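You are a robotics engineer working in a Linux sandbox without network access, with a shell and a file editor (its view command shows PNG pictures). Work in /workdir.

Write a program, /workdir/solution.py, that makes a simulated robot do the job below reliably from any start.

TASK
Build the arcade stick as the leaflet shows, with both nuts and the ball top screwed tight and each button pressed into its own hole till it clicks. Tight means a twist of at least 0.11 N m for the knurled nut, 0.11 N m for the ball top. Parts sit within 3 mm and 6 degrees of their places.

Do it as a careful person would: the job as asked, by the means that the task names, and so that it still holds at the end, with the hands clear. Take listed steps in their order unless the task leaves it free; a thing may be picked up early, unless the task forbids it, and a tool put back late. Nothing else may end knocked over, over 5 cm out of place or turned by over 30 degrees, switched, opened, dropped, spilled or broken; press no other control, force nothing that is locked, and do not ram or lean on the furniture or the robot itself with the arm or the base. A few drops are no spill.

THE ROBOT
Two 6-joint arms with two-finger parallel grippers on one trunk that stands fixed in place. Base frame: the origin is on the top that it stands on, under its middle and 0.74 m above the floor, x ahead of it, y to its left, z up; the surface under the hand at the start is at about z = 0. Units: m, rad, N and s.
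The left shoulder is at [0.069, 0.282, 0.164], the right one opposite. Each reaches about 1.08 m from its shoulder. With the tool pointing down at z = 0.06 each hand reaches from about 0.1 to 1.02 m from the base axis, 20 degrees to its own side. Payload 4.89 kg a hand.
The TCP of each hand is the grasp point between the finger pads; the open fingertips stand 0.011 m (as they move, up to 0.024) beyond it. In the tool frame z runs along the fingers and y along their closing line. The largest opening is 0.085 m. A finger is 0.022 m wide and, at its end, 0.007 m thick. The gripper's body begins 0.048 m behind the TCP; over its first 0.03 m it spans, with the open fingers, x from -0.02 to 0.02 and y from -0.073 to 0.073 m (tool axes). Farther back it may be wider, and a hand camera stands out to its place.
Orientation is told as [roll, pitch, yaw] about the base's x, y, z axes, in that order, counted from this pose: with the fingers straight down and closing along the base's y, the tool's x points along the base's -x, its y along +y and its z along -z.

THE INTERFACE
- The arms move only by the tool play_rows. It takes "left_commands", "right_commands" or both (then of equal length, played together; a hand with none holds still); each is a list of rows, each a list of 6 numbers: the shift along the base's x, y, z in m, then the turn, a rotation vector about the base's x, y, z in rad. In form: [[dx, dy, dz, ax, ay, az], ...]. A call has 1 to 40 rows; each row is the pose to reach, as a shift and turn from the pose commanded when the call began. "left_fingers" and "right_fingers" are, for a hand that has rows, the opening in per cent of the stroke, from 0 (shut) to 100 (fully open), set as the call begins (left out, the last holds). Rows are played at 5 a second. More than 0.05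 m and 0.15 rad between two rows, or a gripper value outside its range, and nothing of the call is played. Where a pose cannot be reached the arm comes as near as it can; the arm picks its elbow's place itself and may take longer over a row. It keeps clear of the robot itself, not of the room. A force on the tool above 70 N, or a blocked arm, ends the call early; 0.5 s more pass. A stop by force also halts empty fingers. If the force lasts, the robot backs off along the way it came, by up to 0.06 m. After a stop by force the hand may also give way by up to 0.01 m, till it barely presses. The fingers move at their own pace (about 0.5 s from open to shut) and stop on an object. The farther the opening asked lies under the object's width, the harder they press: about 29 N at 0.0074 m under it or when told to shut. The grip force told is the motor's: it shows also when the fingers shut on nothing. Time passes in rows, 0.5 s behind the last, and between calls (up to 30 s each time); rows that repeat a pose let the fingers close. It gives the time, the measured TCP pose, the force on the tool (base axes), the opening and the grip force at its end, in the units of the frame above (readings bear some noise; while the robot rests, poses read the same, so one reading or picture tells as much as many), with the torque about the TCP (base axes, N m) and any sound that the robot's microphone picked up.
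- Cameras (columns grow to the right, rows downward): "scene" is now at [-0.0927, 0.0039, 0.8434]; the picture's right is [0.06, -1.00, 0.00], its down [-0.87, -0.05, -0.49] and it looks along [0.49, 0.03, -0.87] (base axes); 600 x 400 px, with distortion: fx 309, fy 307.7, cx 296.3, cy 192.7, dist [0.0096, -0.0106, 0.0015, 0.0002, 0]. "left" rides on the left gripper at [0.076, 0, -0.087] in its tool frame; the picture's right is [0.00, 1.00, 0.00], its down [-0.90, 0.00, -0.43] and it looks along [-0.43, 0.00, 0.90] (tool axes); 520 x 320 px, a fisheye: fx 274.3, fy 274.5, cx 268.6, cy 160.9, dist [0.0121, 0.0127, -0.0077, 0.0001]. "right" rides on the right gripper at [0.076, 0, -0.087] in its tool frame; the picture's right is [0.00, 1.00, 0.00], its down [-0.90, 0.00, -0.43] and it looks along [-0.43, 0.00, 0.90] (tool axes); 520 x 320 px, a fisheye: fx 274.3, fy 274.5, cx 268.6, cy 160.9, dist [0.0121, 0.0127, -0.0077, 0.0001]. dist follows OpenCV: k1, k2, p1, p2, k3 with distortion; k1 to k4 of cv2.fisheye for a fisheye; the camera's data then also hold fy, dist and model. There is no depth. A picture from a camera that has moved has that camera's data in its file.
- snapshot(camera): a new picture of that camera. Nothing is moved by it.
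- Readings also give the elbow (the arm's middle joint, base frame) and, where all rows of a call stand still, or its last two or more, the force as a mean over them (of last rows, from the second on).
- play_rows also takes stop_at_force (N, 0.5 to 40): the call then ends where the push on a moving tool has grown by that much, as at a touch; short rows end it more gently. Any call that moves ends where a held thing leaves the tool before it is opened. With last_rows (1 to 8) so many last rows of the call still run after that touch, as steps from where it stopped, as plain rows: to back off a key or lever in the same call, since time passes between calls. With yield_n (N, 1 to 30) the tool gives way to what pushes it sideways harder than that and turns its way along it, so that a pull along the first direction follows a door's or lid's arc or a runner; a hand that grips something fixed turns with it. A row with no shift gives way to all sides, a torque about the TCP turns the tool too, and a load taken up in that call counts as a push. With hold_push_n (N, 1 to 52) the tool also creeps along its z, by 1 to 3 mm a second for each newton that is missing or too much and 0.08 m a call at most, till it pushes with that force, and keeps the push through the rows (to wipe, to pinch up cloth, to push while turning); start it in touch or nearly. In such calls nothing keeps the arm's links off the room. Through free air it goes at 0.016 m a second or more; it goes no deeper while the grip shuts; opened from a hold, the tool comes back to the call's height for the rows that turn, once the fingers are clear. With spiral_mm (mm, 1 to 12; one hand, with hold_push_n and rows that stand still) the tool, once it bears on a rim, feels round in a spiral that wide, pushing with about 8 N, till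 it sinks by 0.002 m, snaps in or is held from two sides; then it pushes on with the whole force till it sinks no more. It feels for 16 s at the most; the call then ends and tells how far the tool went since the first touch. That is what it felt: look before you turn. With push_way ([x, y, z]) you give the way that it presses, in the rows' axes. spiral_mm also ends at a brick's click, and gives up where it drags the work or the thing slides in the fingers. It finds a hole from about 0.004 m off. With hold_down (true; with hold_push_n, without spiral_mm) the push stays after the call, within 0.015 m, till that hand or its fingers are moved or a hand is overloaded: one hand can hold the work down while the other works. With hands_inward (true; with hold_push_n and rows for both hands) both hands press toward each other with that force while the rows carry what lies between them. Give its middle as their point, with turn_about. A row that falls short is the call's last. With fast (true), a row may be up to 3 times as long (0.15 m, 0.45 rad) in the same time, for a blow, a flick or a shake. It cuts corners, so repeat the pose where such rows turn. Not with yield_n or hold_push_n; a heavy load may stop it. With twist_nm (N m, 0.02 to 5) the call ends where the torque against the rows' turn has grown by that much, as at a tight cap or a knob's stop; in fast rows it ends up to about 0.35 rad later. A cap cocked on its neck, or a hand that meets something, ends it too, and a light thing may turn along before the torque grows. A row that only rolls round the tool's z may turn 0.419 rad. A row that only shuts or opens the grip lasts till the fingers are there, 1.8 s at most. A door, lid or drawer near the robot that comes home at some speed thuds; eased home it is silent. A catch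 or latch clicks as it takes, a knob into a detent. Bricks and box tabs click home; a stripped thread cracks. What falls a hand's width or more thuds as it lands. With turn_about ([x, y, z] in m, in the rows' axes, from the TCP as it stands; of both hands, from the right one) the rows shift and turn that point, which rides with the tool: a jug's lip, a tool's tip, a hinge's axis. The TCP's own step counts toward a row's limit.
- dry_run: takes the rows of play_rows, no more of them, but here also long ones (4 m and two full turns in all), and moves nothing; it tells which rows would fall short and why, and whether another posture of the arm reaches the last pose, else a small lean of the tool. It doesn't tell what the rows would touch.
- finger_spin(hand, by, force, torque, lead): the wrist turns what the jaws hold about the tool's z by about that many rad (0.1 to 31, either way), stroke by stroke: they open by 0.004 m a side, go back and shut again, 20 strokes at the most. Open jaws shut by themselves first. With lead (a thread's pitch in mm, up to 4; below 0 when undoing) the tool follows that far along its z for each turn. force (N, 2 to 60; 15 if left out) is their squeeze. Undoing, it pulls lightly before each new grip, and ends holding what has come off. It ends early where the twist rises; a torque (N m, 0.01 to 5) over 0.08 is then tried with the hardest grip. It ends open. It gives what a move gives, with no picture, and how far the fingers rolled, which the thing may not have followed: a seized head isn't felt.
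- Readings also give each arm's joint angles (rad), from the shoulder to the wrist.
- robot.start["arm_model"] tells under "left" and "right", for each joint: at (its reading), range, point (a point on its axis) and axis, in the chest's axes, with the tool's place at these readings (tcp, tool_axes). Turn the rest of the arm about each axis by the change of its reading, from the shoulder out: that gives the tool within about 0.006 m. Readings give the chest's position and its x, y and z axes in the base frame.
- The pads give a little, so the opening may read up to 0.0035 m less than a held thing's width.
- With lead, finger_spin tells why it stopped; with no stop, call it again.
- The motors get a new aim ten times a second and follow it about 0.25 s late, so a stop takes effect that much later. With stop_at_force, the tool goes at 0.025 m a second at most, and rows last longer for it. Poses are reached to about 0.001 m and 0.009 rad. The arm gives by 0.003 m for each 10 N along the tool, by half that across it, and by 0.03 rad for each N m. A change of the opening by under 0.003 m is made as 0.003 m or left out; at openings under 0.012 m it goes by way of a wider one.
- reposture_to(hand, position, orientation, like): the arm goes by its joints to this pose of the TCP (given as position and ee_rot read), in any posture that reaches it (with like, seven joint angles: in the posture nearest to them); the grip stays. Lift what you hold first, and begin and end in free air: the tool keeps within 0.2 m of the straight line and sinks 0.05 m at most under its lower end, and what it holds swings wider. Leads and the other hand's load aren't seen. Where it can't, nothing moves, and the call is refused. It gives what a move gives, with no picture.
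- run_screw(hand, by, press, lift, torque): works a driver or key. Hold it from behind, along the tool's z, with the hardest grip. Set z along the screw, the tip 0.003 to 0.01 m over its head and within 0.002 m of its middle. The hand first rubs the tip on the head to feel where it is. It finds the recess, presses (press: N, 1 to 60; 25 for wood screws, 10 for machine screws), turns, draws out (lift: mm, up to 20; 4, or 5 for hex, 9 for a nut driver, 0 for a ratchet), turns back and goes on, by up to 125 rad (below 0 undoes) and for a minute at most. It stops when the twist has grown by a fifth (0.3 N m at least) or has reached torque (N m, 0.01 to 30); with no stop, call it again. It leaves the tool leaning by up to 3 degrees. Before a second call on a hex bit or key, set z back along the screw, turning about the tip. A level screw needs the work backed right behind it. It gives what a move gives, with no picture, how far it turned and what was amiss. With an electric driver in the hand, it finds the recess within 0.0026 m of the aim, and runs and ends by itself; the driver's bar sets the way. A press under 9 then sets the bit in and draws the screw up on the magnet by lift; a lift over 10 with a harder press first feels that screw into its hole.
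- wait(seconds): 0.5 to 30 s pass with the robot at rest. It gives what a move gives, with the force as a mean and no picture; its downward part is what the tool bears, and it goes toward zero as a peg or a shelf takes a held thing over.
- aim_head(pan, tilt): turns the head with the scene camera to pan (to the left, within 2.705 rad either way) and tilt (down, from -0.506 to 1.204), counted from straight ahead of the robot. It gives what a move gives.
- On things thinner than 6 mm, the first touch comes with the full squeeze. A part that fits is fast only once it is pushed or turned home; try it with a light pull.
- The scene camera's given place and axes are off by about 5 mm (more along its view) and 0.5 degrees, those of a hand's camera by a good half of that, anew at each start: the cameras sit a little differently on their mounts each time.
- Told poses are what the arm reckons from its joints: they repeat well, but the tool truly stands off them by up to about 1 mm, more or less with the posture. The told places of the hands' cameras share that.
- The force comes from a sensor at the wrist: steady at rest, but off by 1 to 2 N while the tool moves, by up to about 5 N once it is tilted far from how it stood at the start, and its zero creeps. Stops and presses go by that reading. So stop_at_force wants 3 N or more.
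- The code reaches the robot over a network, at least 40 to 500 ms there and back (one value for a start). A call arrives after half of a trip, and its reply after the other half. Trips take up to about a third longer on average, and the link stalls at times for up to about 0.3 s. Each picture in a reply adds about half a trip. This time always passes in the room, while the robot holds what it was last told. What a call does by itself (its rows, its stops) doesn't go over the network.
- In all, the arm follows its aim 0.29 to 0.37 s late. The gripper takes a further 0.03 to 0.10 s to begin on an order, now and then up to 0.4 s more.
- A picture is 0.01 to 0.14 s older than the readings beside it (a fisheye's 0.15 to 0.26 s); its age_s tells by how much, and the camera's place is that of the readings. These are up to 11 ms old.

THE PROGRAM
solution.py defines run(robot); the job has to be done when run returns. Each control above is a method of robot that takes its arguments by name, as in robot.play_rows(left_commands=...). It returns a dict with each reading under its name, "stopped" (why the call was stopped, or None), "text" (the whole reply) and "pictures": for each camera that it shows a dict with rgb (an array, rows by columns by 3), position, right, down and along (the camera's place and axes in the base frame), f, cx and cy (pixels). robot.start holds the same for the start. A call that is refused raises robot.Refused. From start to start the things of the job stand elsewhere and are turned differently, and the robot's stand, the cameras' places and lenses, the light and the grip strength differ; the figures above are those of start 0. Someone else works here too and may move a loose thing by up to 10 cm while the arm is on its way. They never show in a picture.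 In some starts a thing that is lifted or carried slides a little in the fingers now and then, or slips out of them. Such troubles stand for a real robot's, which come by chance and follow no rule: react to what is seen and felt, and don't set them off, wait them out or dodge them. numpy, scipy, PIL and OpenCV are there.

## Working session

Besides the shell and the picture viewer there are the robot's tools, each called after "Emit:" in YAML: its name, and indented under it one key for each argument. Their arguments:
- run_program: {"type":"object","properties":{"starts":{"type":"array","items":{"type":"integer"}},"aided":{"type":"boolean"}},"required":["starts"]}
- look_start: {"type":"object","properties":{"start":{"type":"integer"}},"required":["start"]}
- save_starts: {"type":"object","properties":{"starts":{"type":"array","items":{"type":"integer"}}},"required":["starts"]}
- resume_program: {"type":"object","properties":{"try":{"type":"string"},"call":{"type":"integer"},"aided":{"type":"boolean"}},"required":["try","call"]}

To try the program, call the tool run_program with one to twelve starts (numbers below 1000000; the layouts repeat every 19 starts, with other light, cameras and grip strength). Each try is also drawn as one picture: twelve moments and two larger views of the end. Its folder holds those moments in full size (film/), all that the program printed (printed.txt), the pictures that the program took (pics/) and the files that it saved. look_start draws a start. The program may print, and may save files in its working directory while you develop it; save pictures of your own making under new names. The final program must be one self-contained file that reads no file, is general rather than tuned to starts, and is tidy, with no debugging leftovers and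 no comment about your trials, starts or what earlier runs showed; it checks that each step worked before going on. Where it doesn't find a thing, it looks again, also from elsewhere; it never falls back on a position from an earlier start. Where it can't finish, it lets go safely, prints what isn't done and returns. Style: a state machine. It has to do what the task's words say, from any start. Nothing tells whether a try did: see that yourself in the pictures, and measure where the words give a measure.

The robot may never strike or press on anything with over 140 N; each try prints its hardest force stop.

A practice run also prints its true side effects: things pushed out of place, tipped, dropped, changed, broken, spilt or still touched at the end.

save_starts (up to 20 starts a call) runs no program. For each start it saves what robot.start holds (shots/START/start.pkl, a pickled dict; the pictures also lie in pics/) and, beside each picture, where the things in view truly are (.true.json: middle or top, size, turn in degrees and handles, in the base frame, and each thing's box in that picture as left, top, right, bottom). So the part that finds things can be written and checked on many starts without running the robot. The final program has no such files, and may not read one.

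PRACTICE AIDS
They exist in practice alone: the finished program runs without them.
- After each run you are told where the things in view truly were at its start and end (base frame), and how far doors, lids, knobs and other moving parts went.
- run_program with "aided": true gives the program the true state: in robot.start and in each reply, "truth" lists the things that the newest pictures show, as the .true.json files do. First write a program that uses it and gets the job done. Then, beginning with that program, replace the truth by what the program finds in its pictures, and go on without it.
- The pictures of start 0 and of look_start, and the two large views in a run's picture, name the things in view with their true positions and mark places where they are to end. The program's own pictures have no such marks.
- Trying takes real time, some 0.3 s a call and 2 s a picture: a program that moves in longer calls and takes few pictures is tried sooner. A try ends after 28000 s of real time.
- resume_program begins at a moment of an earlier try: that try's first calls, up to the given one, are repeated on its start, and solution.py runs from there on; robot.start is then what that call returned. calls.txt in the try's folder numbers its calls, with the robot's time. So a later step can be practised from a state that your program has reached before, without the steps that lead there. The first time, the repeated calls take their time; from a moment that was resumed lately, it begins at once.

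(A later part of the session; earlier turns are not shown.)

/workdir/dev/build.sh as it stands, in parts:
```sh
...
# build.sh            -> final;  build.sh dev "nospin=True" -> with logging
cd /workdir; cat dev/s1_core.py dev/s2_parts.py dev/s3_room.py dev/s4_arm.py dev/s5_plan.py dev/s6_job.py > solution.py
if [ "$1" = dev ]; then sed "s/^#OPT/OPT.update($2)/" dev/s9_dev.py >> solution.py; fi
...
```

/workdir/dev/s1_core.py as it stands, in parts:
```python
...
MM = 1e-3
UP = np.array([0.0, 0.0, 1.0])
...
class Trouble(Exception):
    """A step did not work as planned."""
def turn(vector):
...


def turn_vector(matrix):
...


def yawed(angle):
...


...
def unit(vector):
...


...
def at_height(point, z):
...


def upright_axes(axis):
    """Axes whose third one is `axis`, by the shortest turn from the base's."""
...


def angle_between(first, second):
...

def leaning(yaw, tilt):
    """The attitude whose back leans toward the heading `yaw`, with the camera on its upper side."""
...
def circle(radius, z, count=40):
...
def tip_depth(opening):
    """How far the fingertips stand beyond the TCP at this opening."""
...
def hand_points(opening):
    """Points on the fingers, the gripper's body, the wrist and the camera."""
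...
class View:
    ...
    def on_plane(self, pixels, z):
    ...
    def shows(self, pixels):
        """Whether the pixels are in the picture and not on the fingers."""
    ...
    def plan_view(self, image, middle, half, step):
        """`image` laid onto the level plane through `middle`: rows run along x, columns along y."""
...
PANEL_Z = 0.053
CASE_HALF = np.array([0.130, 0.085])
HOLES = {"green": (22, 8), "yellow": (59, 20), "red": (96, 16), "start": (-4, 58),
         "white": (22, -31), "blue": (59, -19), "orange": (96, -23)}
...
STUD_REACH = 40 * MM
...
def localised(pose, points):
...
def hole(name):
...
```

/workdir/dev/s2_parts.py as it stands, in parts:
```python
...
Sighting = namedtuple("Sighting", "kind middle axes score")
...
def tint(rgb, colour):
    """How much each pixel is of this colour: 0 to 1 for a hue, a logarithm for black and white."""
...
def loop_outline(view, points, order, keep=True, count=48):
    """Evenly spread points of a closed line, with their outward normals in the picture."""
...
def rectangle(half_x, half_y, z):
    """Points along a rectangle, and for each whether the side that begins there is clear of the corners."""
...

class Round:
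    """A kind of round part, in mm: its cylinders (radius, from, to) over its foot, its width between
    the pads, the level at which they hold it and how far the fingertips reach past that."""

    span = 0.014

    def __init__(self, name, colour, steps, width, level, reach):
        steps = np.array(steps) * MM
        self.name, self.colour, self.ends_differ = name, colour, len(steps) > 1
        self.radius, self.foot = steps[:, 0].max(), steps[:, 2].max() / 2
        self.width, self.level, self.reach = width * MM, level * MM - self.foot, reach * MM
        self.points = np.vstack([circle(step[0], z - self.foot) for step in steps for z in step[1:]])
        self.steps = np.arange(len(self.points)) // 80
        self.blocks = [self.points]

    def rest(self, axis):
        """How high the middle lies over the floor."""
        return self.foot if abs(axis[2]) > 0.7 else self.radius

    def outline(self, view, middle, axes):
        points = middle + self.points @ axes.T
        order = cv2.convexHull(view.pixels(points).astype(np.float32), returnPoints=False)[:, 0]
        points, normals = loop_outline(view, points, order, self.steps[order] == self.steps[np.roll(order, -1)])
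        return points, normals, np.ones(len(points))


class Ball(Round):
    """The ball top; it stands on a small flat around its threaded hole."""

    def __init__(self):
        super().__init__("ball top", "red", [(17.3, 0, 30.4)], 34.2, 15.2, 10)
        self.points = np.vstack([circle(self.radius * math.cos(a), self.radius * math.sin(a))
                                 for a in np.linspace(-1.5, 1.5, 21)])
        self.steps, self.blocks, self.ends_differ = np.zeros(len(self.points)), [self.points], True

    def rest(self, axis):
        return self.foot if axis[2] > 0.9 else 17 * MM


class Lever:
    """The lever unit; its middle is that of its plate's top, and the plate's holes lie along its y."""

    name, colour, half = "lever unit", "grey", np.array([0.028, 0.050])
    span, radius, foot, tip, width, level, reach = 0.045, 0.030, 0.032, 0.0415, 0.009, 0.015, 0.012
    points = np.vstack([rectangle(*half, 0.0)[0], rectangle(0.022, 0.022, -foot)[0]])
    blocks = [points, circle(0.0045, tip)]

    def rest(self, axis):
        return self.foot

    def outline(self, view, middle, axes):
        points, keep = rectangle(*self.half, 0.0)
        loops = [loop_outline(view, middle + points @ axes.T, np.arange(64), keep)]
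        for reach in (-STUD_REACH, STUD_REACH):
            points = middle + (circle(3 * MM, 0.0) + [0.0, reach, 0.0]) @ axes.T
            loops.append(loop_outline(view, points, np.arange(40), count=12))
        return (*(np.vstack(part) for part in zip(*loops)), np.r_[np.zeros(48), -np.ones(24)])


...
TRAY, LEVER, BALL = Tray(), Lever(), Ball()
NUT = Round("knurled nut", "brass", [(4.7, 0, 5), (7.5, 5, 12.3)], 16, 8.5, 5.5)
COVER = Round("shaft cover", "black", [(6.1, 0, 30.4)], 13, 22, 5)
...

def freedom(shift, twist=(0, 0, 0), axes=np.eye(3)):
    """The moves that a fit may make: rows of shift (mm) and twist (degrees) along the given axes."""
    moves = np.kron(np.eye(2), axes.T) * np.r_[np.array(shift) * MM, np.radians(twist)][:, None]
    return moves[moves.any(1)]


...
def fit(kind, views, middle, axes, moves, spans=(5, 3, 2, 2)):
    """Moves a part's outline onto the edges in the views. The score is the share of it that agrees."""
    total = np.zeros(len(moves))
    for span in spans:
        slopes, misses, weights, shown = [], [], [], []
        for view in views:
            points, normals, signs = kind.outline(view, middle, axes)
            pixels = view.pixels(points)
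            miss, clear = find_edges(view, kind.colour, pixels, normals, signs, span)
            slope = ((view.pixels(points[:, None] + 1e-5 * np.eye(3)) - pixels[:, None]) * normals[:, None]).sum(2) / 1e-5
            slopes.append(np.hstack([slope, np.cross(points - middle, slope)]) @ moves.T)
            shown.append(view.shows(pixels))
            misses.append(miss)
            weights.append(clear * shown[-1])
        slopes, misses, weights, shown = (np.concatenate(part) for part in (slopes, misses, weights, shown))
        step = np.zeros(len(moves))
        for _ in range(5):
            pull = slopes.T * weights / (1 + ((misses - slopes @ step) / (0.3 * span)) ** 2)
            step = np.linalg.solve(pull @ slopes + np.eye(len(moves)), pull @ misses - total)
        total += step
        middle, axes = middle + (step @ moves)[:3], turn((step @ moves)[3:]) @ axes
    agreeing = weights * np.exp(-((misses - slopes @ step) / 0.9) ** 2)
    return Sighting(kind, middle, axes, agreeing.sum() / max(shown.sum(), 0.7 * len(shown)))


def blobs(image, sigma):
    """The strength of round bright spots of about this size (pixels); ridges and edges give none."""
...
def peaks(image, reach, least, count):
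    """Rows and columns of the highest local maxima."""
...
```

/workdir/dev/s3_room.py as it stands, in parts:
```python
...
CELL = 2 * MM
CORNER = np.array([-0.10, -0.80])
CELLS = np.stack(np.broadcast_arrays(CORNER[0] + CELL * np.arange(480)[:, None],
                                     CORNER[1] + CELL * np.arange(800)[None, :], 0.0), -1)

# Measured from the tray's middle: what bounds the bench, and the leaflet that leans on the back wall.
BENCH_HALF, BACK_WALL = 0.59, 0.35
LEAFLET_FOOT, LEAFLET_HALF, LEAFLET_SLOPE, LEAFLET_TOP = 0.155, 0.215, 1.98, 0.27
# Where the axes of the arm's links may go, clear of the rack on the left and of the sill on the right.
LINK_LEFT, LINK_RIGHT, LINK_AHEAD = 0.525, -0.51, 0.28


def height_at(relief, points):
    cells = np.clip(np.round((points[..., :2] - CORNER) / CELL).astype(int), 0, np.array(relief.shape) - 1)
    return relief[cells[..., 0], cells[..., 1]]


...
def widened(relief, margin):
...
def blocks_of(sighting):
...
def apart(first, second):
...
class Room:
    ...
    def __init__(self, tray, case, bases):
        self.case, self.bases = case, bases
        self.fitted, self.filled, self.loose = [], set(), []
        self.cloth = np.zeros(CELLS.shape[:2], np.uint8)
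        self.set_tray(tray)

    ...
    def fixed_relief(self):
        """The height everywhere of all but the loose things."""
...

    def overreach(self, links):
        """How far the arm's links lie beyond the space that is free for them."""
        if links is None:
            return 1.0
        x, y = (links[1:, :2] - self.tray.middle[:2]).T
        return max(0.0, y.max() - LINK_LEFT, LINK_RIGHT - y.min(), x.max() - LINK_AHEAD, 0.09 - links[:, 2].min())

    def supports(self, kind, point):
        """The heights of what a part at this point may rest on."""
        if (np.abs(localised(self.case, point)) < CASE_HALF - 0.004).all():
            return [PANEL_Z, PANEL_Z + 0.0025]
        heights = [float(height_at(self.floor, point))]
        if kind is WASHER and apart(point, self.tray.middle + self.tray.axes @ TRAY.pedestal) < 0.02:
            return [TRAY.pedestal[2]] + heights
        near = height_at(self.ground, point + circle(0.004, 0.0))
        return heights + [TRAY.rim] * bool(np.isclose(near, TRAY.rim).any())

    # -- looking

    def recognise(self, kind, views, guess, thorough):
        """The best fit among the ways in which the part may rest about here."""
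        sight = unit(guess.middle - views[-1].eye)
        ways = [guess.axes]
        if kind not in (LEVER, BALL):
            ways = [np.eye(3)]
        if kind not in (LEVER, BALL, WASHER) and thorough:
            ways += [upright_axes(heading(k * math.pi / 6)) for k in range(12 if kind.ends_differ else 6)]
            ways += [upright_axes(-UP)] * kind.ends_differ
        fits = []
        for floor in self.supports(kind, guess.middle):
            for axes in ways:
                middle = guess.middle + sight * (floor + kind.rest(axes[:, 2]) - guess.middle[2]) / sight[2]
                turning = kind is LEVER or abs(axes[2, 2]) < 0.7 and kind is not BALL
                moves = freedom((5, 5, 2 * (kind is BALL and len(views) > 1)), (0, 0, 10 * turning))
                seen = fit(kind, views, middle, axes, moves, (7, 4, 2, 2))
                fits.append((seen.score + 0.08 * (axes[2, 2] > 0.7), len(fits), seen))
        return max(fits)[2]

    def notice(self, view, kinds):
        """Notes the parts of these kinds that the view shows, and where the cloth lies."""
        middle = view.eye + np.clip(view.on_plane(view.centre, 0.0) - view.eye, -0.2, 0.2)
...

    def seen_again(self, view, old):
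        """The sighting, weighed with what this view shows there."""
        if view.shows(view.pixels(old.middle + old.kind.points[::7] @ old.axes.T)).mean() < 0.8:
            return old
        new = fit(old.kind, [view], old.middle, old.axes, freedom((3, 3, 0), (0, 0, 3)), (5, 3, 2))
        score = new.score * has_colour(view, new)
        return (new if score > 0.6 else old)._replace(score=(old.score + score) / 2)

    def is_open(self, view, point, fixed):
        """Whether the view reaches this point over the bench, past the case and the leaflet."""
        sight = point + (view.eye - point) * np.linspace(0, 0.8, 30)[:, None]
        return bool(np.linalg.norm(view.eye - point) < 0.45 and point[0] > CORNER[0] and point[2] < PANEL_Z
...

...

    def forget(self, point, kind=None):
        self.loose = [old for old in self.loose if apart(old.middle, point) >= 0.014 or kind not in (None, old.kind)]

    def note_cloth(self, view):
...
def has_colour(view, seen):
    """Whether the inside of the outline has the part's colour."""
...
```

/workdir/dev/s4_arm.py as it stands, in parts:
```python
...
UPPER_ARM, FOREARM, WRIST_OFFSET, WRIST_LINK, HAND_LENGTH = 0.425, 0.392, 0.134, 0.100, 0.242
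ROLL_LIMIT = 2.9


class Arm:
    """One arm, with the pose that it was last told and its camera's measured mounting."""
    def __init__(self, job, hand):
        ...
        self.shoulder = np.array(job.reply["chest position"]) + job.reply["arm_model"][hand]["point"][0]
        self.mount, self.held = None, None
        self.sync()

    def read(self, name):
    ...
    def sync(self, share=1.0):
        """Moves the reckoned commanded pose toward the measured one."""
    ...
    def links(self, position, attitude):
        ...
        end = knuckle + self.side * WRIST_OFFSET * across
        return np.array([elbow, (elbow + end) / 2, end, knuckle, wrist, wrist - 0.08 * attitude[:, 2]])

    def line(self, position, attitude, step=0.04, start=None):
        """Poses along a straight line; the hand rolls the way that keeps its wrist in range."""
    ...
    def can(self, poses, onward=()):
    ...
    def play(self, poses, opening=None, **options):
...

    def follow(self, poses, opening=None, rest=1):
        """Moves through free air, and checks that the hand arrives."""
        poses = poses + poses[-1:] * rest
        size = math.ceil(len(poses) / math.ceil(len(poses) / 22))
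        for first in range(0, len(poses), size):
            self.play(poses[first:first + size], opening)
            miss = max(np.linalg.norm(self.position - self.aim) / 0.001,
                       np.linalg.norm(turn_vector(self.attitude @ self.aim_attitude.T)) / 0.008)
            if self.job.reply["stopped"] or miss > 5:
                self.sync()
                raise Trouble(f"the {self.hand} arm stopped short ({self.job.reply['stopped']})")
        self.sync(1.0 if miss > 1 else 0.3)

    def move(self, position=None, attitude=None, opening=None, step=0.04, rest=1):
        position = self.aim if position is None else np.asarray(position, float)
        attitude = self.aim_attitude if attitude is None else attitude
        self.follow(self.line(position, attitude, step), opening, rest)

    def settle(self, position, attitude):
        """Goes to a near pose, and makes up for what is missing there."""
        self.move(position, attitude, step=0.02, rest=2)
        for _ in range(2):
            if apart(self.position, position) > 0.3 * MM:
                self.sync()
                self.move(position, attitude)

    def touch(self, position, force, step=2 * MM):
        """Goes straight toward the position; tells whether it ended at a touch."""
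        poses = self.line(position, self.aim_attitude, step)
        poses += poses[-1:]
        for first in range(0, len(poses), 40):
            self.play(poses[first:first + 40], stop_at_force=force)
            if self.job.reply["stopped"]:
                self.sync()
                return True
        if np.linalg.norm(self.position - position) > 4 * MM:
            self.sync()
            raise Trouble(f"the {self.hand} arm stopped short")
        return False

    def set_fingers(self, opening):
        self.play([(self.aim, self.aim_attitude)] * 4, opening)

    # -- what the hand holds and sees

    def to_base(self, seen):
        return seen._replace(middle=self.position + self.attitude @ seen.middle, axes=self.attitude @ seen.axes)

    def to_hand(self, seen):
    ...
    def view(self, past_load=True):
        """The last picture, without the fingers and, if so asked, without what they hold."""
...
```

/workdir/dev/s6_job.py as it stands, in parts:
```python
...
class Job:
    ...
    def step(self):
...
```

View /tmp/a.png

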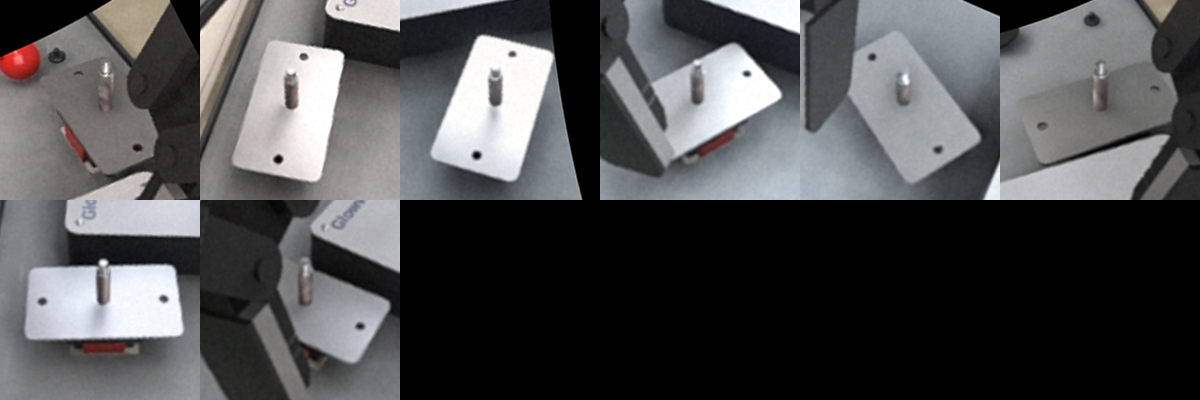

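```bash
cd /workdir; mkdir -p dev/old; cp dev/s?_*.py dev/old/; python3 - <<'E'
def edit(p, *pairs):
    s=open(p).read()
    for a,b in pairs:
        if isinstance(a,tuple):
            i=s.index(a[0]); j=s.index(a[1],i) if a[1] else len(s); s=s[:i]+b+s[j:]
        else:
            assert a in s,(p,a); s=s.replace(a,b)
    open(p,'w').write(s)
open('dev/ed.py','w').write('''def edit(p, *pairs):
    p='/workdir/dev/'+p; s=open(p).read()
    for a,b in pairs:
        if isinstance(a,tuple):
            i=s.index(a[0]); j=s.index(a[1],i) if a[1] else len(s); s=s[:i]+b+s[j:]
        else:
            assert a in s,(p,a); s=s.replace(a,b)
    open(p,'w').write(s)
''')
edit('dev/s2_parts.py',
(("class Round:","class Lever:"),'''class Round:
    """A kind of round part. In mm: its cylinders (radius, from, to) over its foot, its width between the
    pads, the level at which they hold it, how far the fingertips reach past that, and the radius of a bore
    that shows dark. `tilts` are those, in degrees, at which it rests when it has toppled."""

    span = 0.014

    def __init__(self, name, colour, steps, width, level, reach, tilts=(), bore=0):
        steps = np.array(steps) * MM
        self.name, self.colour, self.tilts, self.bore = name, colour, np.radians(tilts), bore * MM
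        self.radius, self.foot = steps[:, 0].max(), steps[:, 2].max() / 2
        self.width, self.level, self.reach = width * MM, level * MM - self.foot, reach * MM
        self.points = np.vstack([circle(step[0], z - self.foot) for step in steps for z in step[1:]])
        self.steps = np.arange(len(self.points)) // 80
        self.blocks = [self.points]

    def rest(self, axis):
        """How high the middle lies over the floor."""
        return -(self.points @ upright_axes(axis)[2]).min()

    def outline(self, view, middle, axes):
        """Points on the edges that the view should show, their normals and the sense of each edge."""
        points = middle + self.points @ axes.T
        order = cv2.convexHull(view.pixels(points).astype(np.float32), returnPoints=False)[:, 0]
        loops = [loop_outline(view, points, order, self.steps[order] == self.steps[np.roll(order, -1)])]
        facing = unit(view.eye - middle) @ axes[:, 2]
        if self.bore and abs(facing) > 0.5:
            mouth = circle(self.bore, math.copysign(self.foot, facing))
            loops.append(loop_outline(view, middle + mouth @ axes.T, np.arange(40), count=20))
        points, normals = (np.vstack(part) for part in zip(*loops))
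        return points, normals, np.where(np.arange(len(points)) < 48, 1.0, -1.0)


class Ball(Round):
    """The ball top; it stands on a small flat around its threaded hole."""

    def __init__(self):
        super().__init__("ball top", "red", [(17.3, 0, 30.4)], 34.2, 15.2, 10)
        self.points = np.vstack([circle(self.radius * math.cos(a), self.radius * math.sin(a))
                                 for a in np.linspace(-1.5, 1.5, 21)])
        self.steps, self.blocks = np.zeros(len(self.points)), [self.points]

    def rest(self, axis):
        return self.foot if axis[2] > 0.9 else 17 * MM


'''),
(("NUT = Round(","def freedom"),'''NUT = Round("knurled nut", "brass", [(4.7, 0, 5), (7.5, 5, 12.3)], 15.8, 8.5, 5.5, (55, 90, 180), 2.1)
COVER = Round("shaft cover", "black", [(6.1, 0, 30.4)], 12.7, 22, 5, (90,))
WASHER = Round("dust washer", "black", [(18.8, 0, 2)], 37.7, 1, 4.5)
BUTTONS = {name: Round(f"{name} button", name, [(13.5, 0, 20.3), (16.6, 20.3, 22.2), (12.4, 22.2, 26)],
                       33.1, 21, 4, (81, 180)) for name in HOLES if name != "start"}
BUTTONS["start"] = Round("start button", "black", [(10.8, 0, 20.2), (13.5, 20.2, 22.2), (9.5, 22.2, 26)],
                         27.1, 21, 4, (82, 180))


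'''),
("0.0415, 0.009, 0.015, 0.012","0.0415, 0.0088, 0.015, 0.012"),
("""    points = np.vstack([rectangle(*half, 0.0)[0], rectangle(0.022, 0.022, -foot)[0]])
    blocks = [points, circle(0.0045, tip)]""","""    points = np.vstack([rectangle(*half, 0.0)[0], rectangle(0.022, 0.022, -foot)[0]])
    blocks, tilts = [points, circle(0.0045, tip)], ()"""))

edit('dev/s3_room.py',
(("# Measured from the tray's middle","def height_at"),'''# Measured from the tray's middle: what bounds the bench, and the leaflet that leans on the back wall.
BENCH_HALF, BACK_WALL = 0.59, 0.35
LEAFLET_FOOT, LEAFLET_HALF, LEAFLET_SLOPE, LEAFLET_TOP = 0.155, 0.215, 1.98, 0.27
# Where the axes of the arm's links may go, clear of the rack on the left and of the sill on the right.
LINK_LEFT, LINK_RIGHT, LINK_AHEAD, LINK_RADIUS = 0.525, -0.51, 0.28, 0.065


'''),
("""        self.fitted, self.filled, self.loose = [], set(), []
""","""        self.fitted, self.filled, self.loose = [], set(), []
        self.mislaid = None
"""),
(("    def overreach","    def seen_again"),'''    def overreach(self, links):
        """How far the arm's links lie beyond the space that is free for them."""
        if links is None:
            return 1.0
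        local = links[1:] - self.tray.middle
        x, y, z = local.T
        slope = unit(np.array([1.0, 0.0, LEAFLET_SLOPE]))
        up = np.clip((local - [LEAFLET_FOOT, 0, 0]) @ slope, 0, LEAFLET_TOP / slope[2])
        nearest = up[:, None] * slope + np.column_stack([x * 0 + LEAFLET_FOOT, y.clip(-LEAFLET_HALF, LEAFLET_HALF), z * 0])
        return max(0.0, y.max() - LINK_LEFT, LINK_RIGHT - y.min(), x.max() - LINK_AHEAD, 0.09 - z.min(),
                   LINK_RADIUS - np.linalg.norm(local - nearest, axis=1).min())

    def over_case(self, point):
        return bool((np.abs(localised(self.case, point)) < CASE_HALF).all())

    def hole_at(self, point):
        """The name of the empty hole under this point, if there is one."""
        return next((name for name in HOLES if name not in self.filled
                     and np.linalg.norm(localised(self.case, point) - hole(name)) < 0.007), None)

    def supports(self, kind, point):
        """The heights of what a part at this point may rest on."""
        if self.over_case(point):
            sunk = [PANEL_Z - 0.019] if kind in BUTTONS.values() and self.hole_at(point) else []
            return [PANEL_Z, PANEL_Z + (-0.022 if kind is LEVER else 0.0025)] + sunk
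        heights = [float(height_at(self.floor, point))]
        if kind is WASHER and apart(point, self.tray.middle + self.tray.axes @ TRAY.pedestal) < 0.02:
            return [TRAY.pedestal[2]] + heights
        near = height_at(self.ground, point + circle(0.004, 0.0))
        return heights + [TRAY.rim] * bool(np.isclose(near, TRAY.rim).any())

    # -- looking

    def recognise(self, kind, views, guess, thorough):
        """The best fit among the ways in which the part may rest about here."""
        sight = unit(guess.middle - views[-1].eye)
        ways = [guess.axes if kind in (LEVER, BALL) else np.eye(3)]
        for tilt in kind.tilts if thorough else ():
            ways += [leaning(yaw, tilt) for yaw in np.radians(np.arange(0, 360, 30 if tilt < 3 else 360))]
        fits = []
        for floor, axes in itertools.product(self.supports(kind, guess.middle), ways):
            middle = guess.middle + sight * (floor + kind.rest(axes[:, 2]) - guess.middle[2]) / sight[2]
            turning = kind is LEVER or abs(axes[2, 2]) < 0.9 and kind is not BALL
            moves = freedom((5, 5, 2 * (kind is BALL and len(views) > 1)), (0, 0, 10 * turning))
            seen = fit(kind, views, middle, axes, moves, (7, 4, 2, 2))
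            fits.append((seen.score + 0.06 * (axes[2, 2] > 0.9), len(fits), seen))
        return max(fits)[2]

    def notice(self, view, kinds):
        """Notes the parts of these kinds that the view shows, and where the cloth lies."""
        middle = view.eye + np.clip(view.on_plane(view.centre, 0.0) - view.eye, -0.2, 0.2)
        flat, _, pixels = view.plan_view(view.rgb, at_height(middle, 0.02), (0.3, 0.3), 1.5 * MM)
        fixed = self.fixed_relief()

        def open_spots(kind, strength, least, count, rise):
            """The strongest spots, at this height over the bench or, for a mislaid part, over the case."""
            spots = []
            for peak in peaks(strength * view.shows(pixels), 6, least, 80):
                high = view.on_plane(pixels[peak], PANEL_Z + rise)
                spots.append(high if kind is self.mislaid and self.over_case(high)
                             else view.on_plane(pixels[peak], TRAY.floor + rise))
            return [spot for spot in spots if self.is_open(view, kind, spot, fixed)][:count]

        self.loose = [self.seen_again(view, old) if self.is_open(view, old.kind, old.middle, fixed) else old
                      for old in self.loose]
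        self.loose = [seen for seen in self.loose if seen.score > 0.3]
        for kind in sorted(set(kinds) - {LEVER}, key=lambda kind: kind.name):
            strength = blobs(tint(flat, kind.colour), min(kind.radius, 0.014) * 0.7 / (1.5 * MM))
            for spot in open_spots(kind, strength, 0.035, 10 if kind is self.mislaid else 5, max(kind.foot, 0.008)):
                guess = Sighting(kind, spot, np.eye(3), 0.0)
                seen = self.recognise(kind, [view], guess, False)
                self.note(view, seen if seen.score > 0.65 else self.recognise(kind, [view], guess, True), fixed)
        if LEVER in kinds:
            holes = open_spots(LEVER, blobs(tint(flat, "black"), 1.5), 0.06, 25, LEVER.foot)
            for first, second in itertools.combinations(holes, 2):
                if abs(np.linalg.norm(first - second) - 2 * STUD_REACH) < 0.005:
                    axes = yawed(math.atan2(*(first - second)[1::-1]) + math.pi / 2)
                    guess = Sighting(LEVER, (first + second) / 2, axes, 0.0)
                    self.note(view, self.recognise(LEVER, [view], guess, False), fixed)
        self.note_cloth(view)

'''),
(("    def is_open","    def forget"),'''    def is_open(self, view, kind, point, fixed):
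        """Whether such a part may lie at this point, and the view reaches it past all that is fixed."""
        if self.over_case(point):
            behind = view.on_plane(view.pixels(point), PANEL_Z)
            if kind is not self.mislaid or kind.colour == "black" and self.hole_at(behind):
                return False
            point = at_height(point, max(point[2], PANEL_Z))
        sight = point + (view.eye - point) * np.linspace(0, 0.8, 30)[:, None]
        return bool(np.linalg.norm(view.eye - point) < 0.45 and point[0] > CORNER[0]
                    and (height_at(fixed, sight) < sight[:, 2] + 0.004).all())

    def note(self, view, seen, fixed):
        """Keeps a fair sighting, unless as good a one is known there."""
        same = [old for old in self.loose if old.kind is seen.kind and apart(old.middle, seen.middle) < 0.014]
        least = 0.4 if seen.axes[2, 2] > 0.9 or seen.kind is self.mislaid else 0.5
        if (seen.score > max([least] + [old.score + 0.2 for old in same]) and has_colour(view, seen)
                and self.is_open(view, seen.kind, seen.middle, fixed)):
            self.forget(seen.middle, seen.kind)
            self.loose.append(seen._replace(score=0.9 * seen.score))

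'''),
("""    pixels = view.pixels(points)
    rings =""","""    pixels = view.pixels(points[:48])
    rings ="""))

edit('dev/s4_arm.py',
("""        self.mount, self.held = None, None
""","""        self.mount, self.held, self.bumps = None, None, []
"""),
("""        return np.array([elbow, (elbow + end) / 2, end, knuckle, wrist, wrist - 0.08 * attitude[:, 2]])
""","""        return np.vstack([np.linspace(elbow, end, 5), (end + knuckle) / 2, knuckle, wrist, wrist - 0.06 * attitude[:, 2]])

    def spheres(self, position, attitude):
        \"\"\"The middles and the radii of spheres that roughly fill the arm and the hand.\"\"\"
        links = self.links(position, attitude)
        links = np.empty((0, 3)) if links is None else links
        return (np.vstack([links, position + HAND_SPHERES[:, :3] @ attitude.T]),
                np.r_[np.full(len(links), LINK_RADIUS), HAND_SPHERES[:, 3]])
"""),
("""ROLL_LIMIT = 2.9
""","""ROLL_LIMIT = 2.9
HAND_SPHERES = np.array([(0, 0, 130, 55), (-80, 0, 95, 40), (0, 45, 55, 35), (0, -45, 55, 35),
                         (0, 40, 0, 22), (0, -40, 0, 22), (0, 0, -10, 22)]) * MM
"""),
(("    def follow","    def move("),'''    def follow(self, poses, opening=None, rest=1):
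        """Moves through free air, and checks that the hand arrives."""
        start, poses = (self.aim, self.aim_attitude), poses + poses[-1:] * rest
        size = math.ceil(len(poses) / math.ceil(len(poses) / 22))
        for first in range(0, len(poses), size):
            self.play(poses[first:first + size], opening)
            stopped, miss = self.job.reply["stopped"], self.miss((self.aim, self.aim_attitude))
            if stopped or miss > 5:
                self.sync()
                if stopped and not self.has_lost_hold():
                    self.back_off([start] + poses[:first + size])
                raise Trouble(f"the {self.hand} arm stopped short ({stopped})")
        self.sync(1.0 if miss > 1 else 0.3)

    def miss(self, pose):
        """How far the hand is from the pose, in units of its usual precision."""
        return max(np.linalg.norm(self.position - pose[0]) / MM,
                   np.linalg.norm(turn_vector(self.attitude @ pose[1].T)) / 0.008)

    def back_off(self, poses):
        """Notes where the wrist met something, and goes back a little along the way."""
        self.bumps.append(self.position + HAND_LENGTH * self.attitude[:, 2])
        earlier = poses[:1 + int(np.argmin([self.miss(pose) for pose in poses]))]
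        self.play(self.line(*next((pose for pose in earlier[::-1] if self.miss(pose) > 40), poses[0]), 0.02))
        self.sync()

    def has_lost_hold(self):
        return self.held is not None and self.width < 0.6 * self.held.kind.width

'''),
(("    def touch","    def set_fingers"),'''    def touch(self, position, force, step=2 * MM):
        """Goes straight toward the position; tells whether it ended at a touch."""
        poses = self.line(position, self.aim_attitude, step)
        poses += poses[-1:]
        for first in range(0, len(poses), 40):
            self.play(poses[first:first + 40], stop_at_force=force)
            if self.job.reply["stopped"]:
                self.sync()
                if self.has_lost_hold():
                    raise Trouble(f"the {self.held.kind.name} left the fingers")
                return True
        if np.linalg.norm(self.position - position) > 4 * MM:
            self.sync()
            raise Trouble(f"the {self.hand} arm stopped short")
        return False

    def feel_around(self):
        """Lets a part that bears on a rim feel its way in."""
        self.play([(self.aim, self.aim_attitude)] * 5, hold_push_n=5, spiral_mm=2)
        self.sync()

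'''))
E
cat > dev/s5_plan.py <<'E'


# ---------------------------------------------------------------- planning

Pose = namedtuple("Pose", "cost position attitude opening")

# How far the hand may lean over the bench with its camera on the upper side, and on the lower one.
LEAN_UP, LEAN_DOWN = math.radians(62), math.radians(40)
APPROACH = 0.06


def is_square(held):
    """Whether a part lies along the hand's axis, in the middle of the pads."""
    return held.axes[2, 2] > 0.99 and abs(held.middle[0]) < 2 * MM


def crowding(reliefs, points):
    """A cost for the nearness of these points to the relief, given as widened more and more."""
    depths = [(height_at(relief, points) - points[..., 2]).max() for relief in reliefs]
    return 8.0 * (depths[0] > 0) + 300 * max(depths[0], 0) + 1.0 * (depths[1] > 0) + 0.3 * (depths[2] > 0)


def swept(position, attitude, opening):
    """The hand's points on its way to the pose along its own axis."""
    backs = np.array([0.0, 0.008, 0.02, 0.04, APPROACH])[:, None, None] * UP
    return position + (hand_points(opening) + backs) @ attitude.T


def rightings(held):
    """Leans of the hand that stand the held part more or less upright. Each has a cost for what tilt is left
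    and for how far the part would fall, and the TCP's height over the floor at the touch."""
    twist = turn_vector(upright_axes(held.axes[:, 2]).T)
    full, hand = np.linalg.norm(twist), hand_points(held.kind.width)
    limit = LEAN_DOWN + (LEAN_UP - LEAN_DOWN) * max(0.0, unit(twist)[1])
    for lean in sorted({0.0, min(full, limit + 0.03), min(full, limit - 0.15), min(full, limit - 0.4)}):
        attitude = turn(unit(twist) * lean)
        part, lowest = (blocks_of(held)[0] @ attitude[2]).min(), (hand @ attitude[2]).min()
        cost = 6.0 * (full - lean) + 400 * max(0.0, part - lowest - 2 * MM)
        yield cost, attitude, -min(part + 3 * MM, lowest - 0.7 * MM)


class Planner:
    """Chooses grasps, places to set a part down, and ways between them."""

    def __init__(self, room, arms):
        self.room, self.arms = room, arms

    def reliefs(self, without=None):
        relief = self.room.relief(without)
        return [widened(relief, margin * MM) for margin in (2, 4, 8)]

    def home(self, arm):
        return np.array([self.room.tray.middle[0] + 0.05, self.room.tray.middle[1] + 0.29 * arm.side, 0.24])

    def intrusion(self, arm, position, attitude):
        """How far the arm in this pose comes too near the room, the other arm or where it once met something."""
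        other = self.arms[arm is self.arms[0]]
        mine, theirs = arm.spheres(position, attitude), other.spheres(other.aim, other.aim_attitude)
        gaps = np.linalg.norm(mine[0][:, None] - theirs[0], axis=-1) - mine[1][:, None] - theirs[1]
        wrist = position + HAND_LENGTH * attitude[:, 2]
        return max(self.room.overreach(arm.links(position, attitude)), 0.015 - gaps.min(),
                   *(0.025 - np.linalg.norm(wrist - bump) for bump in arm.bumps))

    def allows(self, arm, position, attitude, approach=0.0):
        return all(abs(arm.roll(place, attitude)) < ROLL_LIMIT and self.intrusion(arm, place, attitude) == 0
                   for place in [position, position + approach * attitude[:, 2]][:1 + bool(approach)])

    def route(self, arm, position, attitude, opening=None, onward=None):
        """The lowest clear way to the pose from which the hand can go `onward`, or None."""
        relief, points = widened(self.room.relief(), 0.008), arm.points(opening)
        start, refusals = (arm.aim, arm.aim_attitude), 0
        allowed = self.intrusion(arm, *start) + 0.005

        def is_clear(pose):
            hand = pose[0] + points @ pose[1].T
            return (height_at(relief, hand) < hand[:, 2] - 0.008).all()

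        for hub, height in itertools.product((False, True), (0.0, 0.10, 0.125, 0.15, 0.18, 0.24)):
            stops = [(at_height(arm.aim, max(height, arm.aim[2])), arm.aim_attitude)]
            stops += [(at_height(self.home(arm), max(height, 0.15)), np.eye(3))] * hub
            stops += [(at_height(position, max(height, position[2])), attitude), (position, attitude)]
            legs = [arm.line(*stop, start=last) for last, stop in zip([start] + stops, stops)]
            poses = [pose for leg in legs for pose in leg + leg[-1:] * (len(leg) > 1)]
            if (refusals > hub or not all(is_clear(pose) for leg in legs[1:] for pose in leg)
                    or any(self.intrusion(arm, *pose) > allowed for pose in poses)):
                continue
            if arm.can(poses, [] if onward is None else arm.line(onward, attitude, start=stops[-1])):
                return poses
            refusals = hub + 1
        return None

    def best(self, arm, poses):
        """The cheapest pose that the arm can come up to along the hand's axis, with the way to its approach."""
        poses, failed = list(poses), 0
        relief = widened(self.room.relief(), 0.008)
        costs = np.array([pose.cost for pose in poses])
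        wrists = np.array([pose.position + HAND_LENGTH * pose.attitude[:, 2] for pose in poses])
        while failed < 16 and np.isfinite(costs).any():
            index = costs.argmin()
            pose, costs[index] = poses[index], np.inf
            if not self.allows(arm, pose.position, pose.attitude, APPROACH):
                continue
            for approach in (APPROACH, 0.09, 0.12):
                before = pose.position + approach * pose.attitude[:, 2]
                hand = before + arm.points(pose.opening) @ pose.attitude.T
                if (height_at(relief, hand) < hand[:, 2] - 0.008).all():
                    way = self.route(arm, before, pose.attitude, pose.opening, pose.position)
                    if way:
                        return pose, way
                    break
            costs += 0.8 * (np.linalg.norm(wrists - wrists[index], axis=1) < 0.03)
            failed += 1
        raise Trouble(f"no way for the {arm.hand} arm")

    def effort(self, arm, position, attitude):
        roll = arm.roll(position, attitude)
        return 0.08 * abs(roll) + 0.05 * abs(roll - arm.roll(arm.aim, arm.aim_attitude))

    def grasps(self, arm, seen, shun=None):
        """Ways to take the part: straight down if it stands, else leaning toward its top so as to right it."""
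        kind, axis = seen.kind, seen.axes[:, 2]
        reliefs, lean = self.reliefs(seen), angle_between(axis, UP)
        floor = max(seen.middle[2] - kind.rest(axis), PANEL_Z * self.room.over_case(seen.middle))
        floor -= 0.004 * (kind is WASHER and 0.012 < floor < PANEL_Z - MM)
        target, toward = seen.middle + kind.level * axis, math.atan2(axis[1], axis[0])
        if kind is LEVER:
            yaws = math.atan2(*seen.axes[1::-1, 0]) + np.array([0.5, -0.5]) * math.pi
        elif 0.3 < lean < 2.9 and kind is not BALL:
            yaws = toward + np.array([0.0, math.pi])
        else:
            yaws = toward + np.radians(np.arange(0, 360, 10))
        reach = kind.reach if lean < 0.3 else min(kind.reach, 0.5 * kind.radius)
        for yaw, tilt in itertools.product(yaws, np.radians([0, 17, 30, 40, 50, 60, -17, -30, -40])):
            attitude = leaning(yaw, tilt)
            ahead, back = attitude[:, 0], attitude[:, 2]
            if not self.allows(arm, target + 0.02 * back, attitude):
                continue
            effort = self.effort(arm, target, attitude) + 0.5 * abs(tilt)
            effort += 0.0 if shun is None else 4.0 * abs(attitude[:, 1] @ shun)
            lowest = floor + (0.4 if kind is WASHER else 1.2) * MM + 0.011 * abs(ahead[2])
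            for slide in np.array([0, 4, -4, 7, -7] if kind is not BALL else [0]) * MM:
                depth = min(reach, (target[2] + slide * ahead[2] - lowest) / back[2])
                position = target + slide * ahead + (tip_depth(kind.width) - depth) * back
                held = seen._replace(middle=(seen.middle - position) @ attitude, axes=attitude.T @ seen.axes)
                cost = effort + 120 * abs(slide) + 1500 * max(0.0, min(reach, 3 * MM) - depth)
                cost += 2.0 * (tilt != 0 or not is_square(held)) + min(way[0] for way in rightings(held))
                for gap, dearer in ((0.010, 0.0), (0.005, 0.4)) if depth > 0 else ():
                    opening = kind.width + gap
                    yield Pose(cost + dearer + crowding(reliefs, swept(position, attitude, opening)),
                               position, attitude, opening)

    def free_spots(self, arm, count=8):
        """Points on the tray's floor, on the arm's side, that are far from everything, and how far."""
        level = np.abs(self.room.relief() - TRAY.floor) < MM
        room = cv2.distanceTransform(level.astype(np.uint8), cv2.DIST_L2, 5) * CELL
        own = arm.side * (CELLS[..., 1] - self.room.tray.middle[1]) > -0.03
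        room *= own & (np.linalg.norm(CELLS[..., :2] - arm.shoulder[:2], axis=-1) > 0.26)
        spots = []
        for _ in range(count):
            cell = np.unravel_index(room.argmax(), room.shape)
            spots.append((CELLS[cell] + TRAY.floor * UP, float(room[cell])))
            room *= np.linalg.norm(CELLS - CELLS[cell], axis=-1) > 0.03
        return spots

    def set_downs(self, arm):
        """Ways to set the held part on a free spot, as nearly upright as may be."""
        held, reliefs = arm.held, self.reliefs()
        opening = held.kind.width + 0.008
        for (spot, room), (cost, lean, height) in itertools.product(self.free_spots(arm), rightings(held)):
            cost += 60 * max(0.0, held.kind.radius + 0.03 - room) + 10 * (room < held.kind.radius + 0.004)
            for yaw in np.radians(np.arange(0, 360, 15)):
                attitude = yawed(yaw) @ lean
                position = at_height(spot - attitude @ held.middle, spot[2] + height)
                load = position + (blocks_of(held)[0] @ attitude.T + 0.006 * UP)
                points = np.vstack([*swept(position, attitude, opening), load])
                yield Pose(cost + self.effort(arm, position, attitude) + crowding(reliefs, points),
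                           position, attitude, opening)
E
```

```text
(no output)
```

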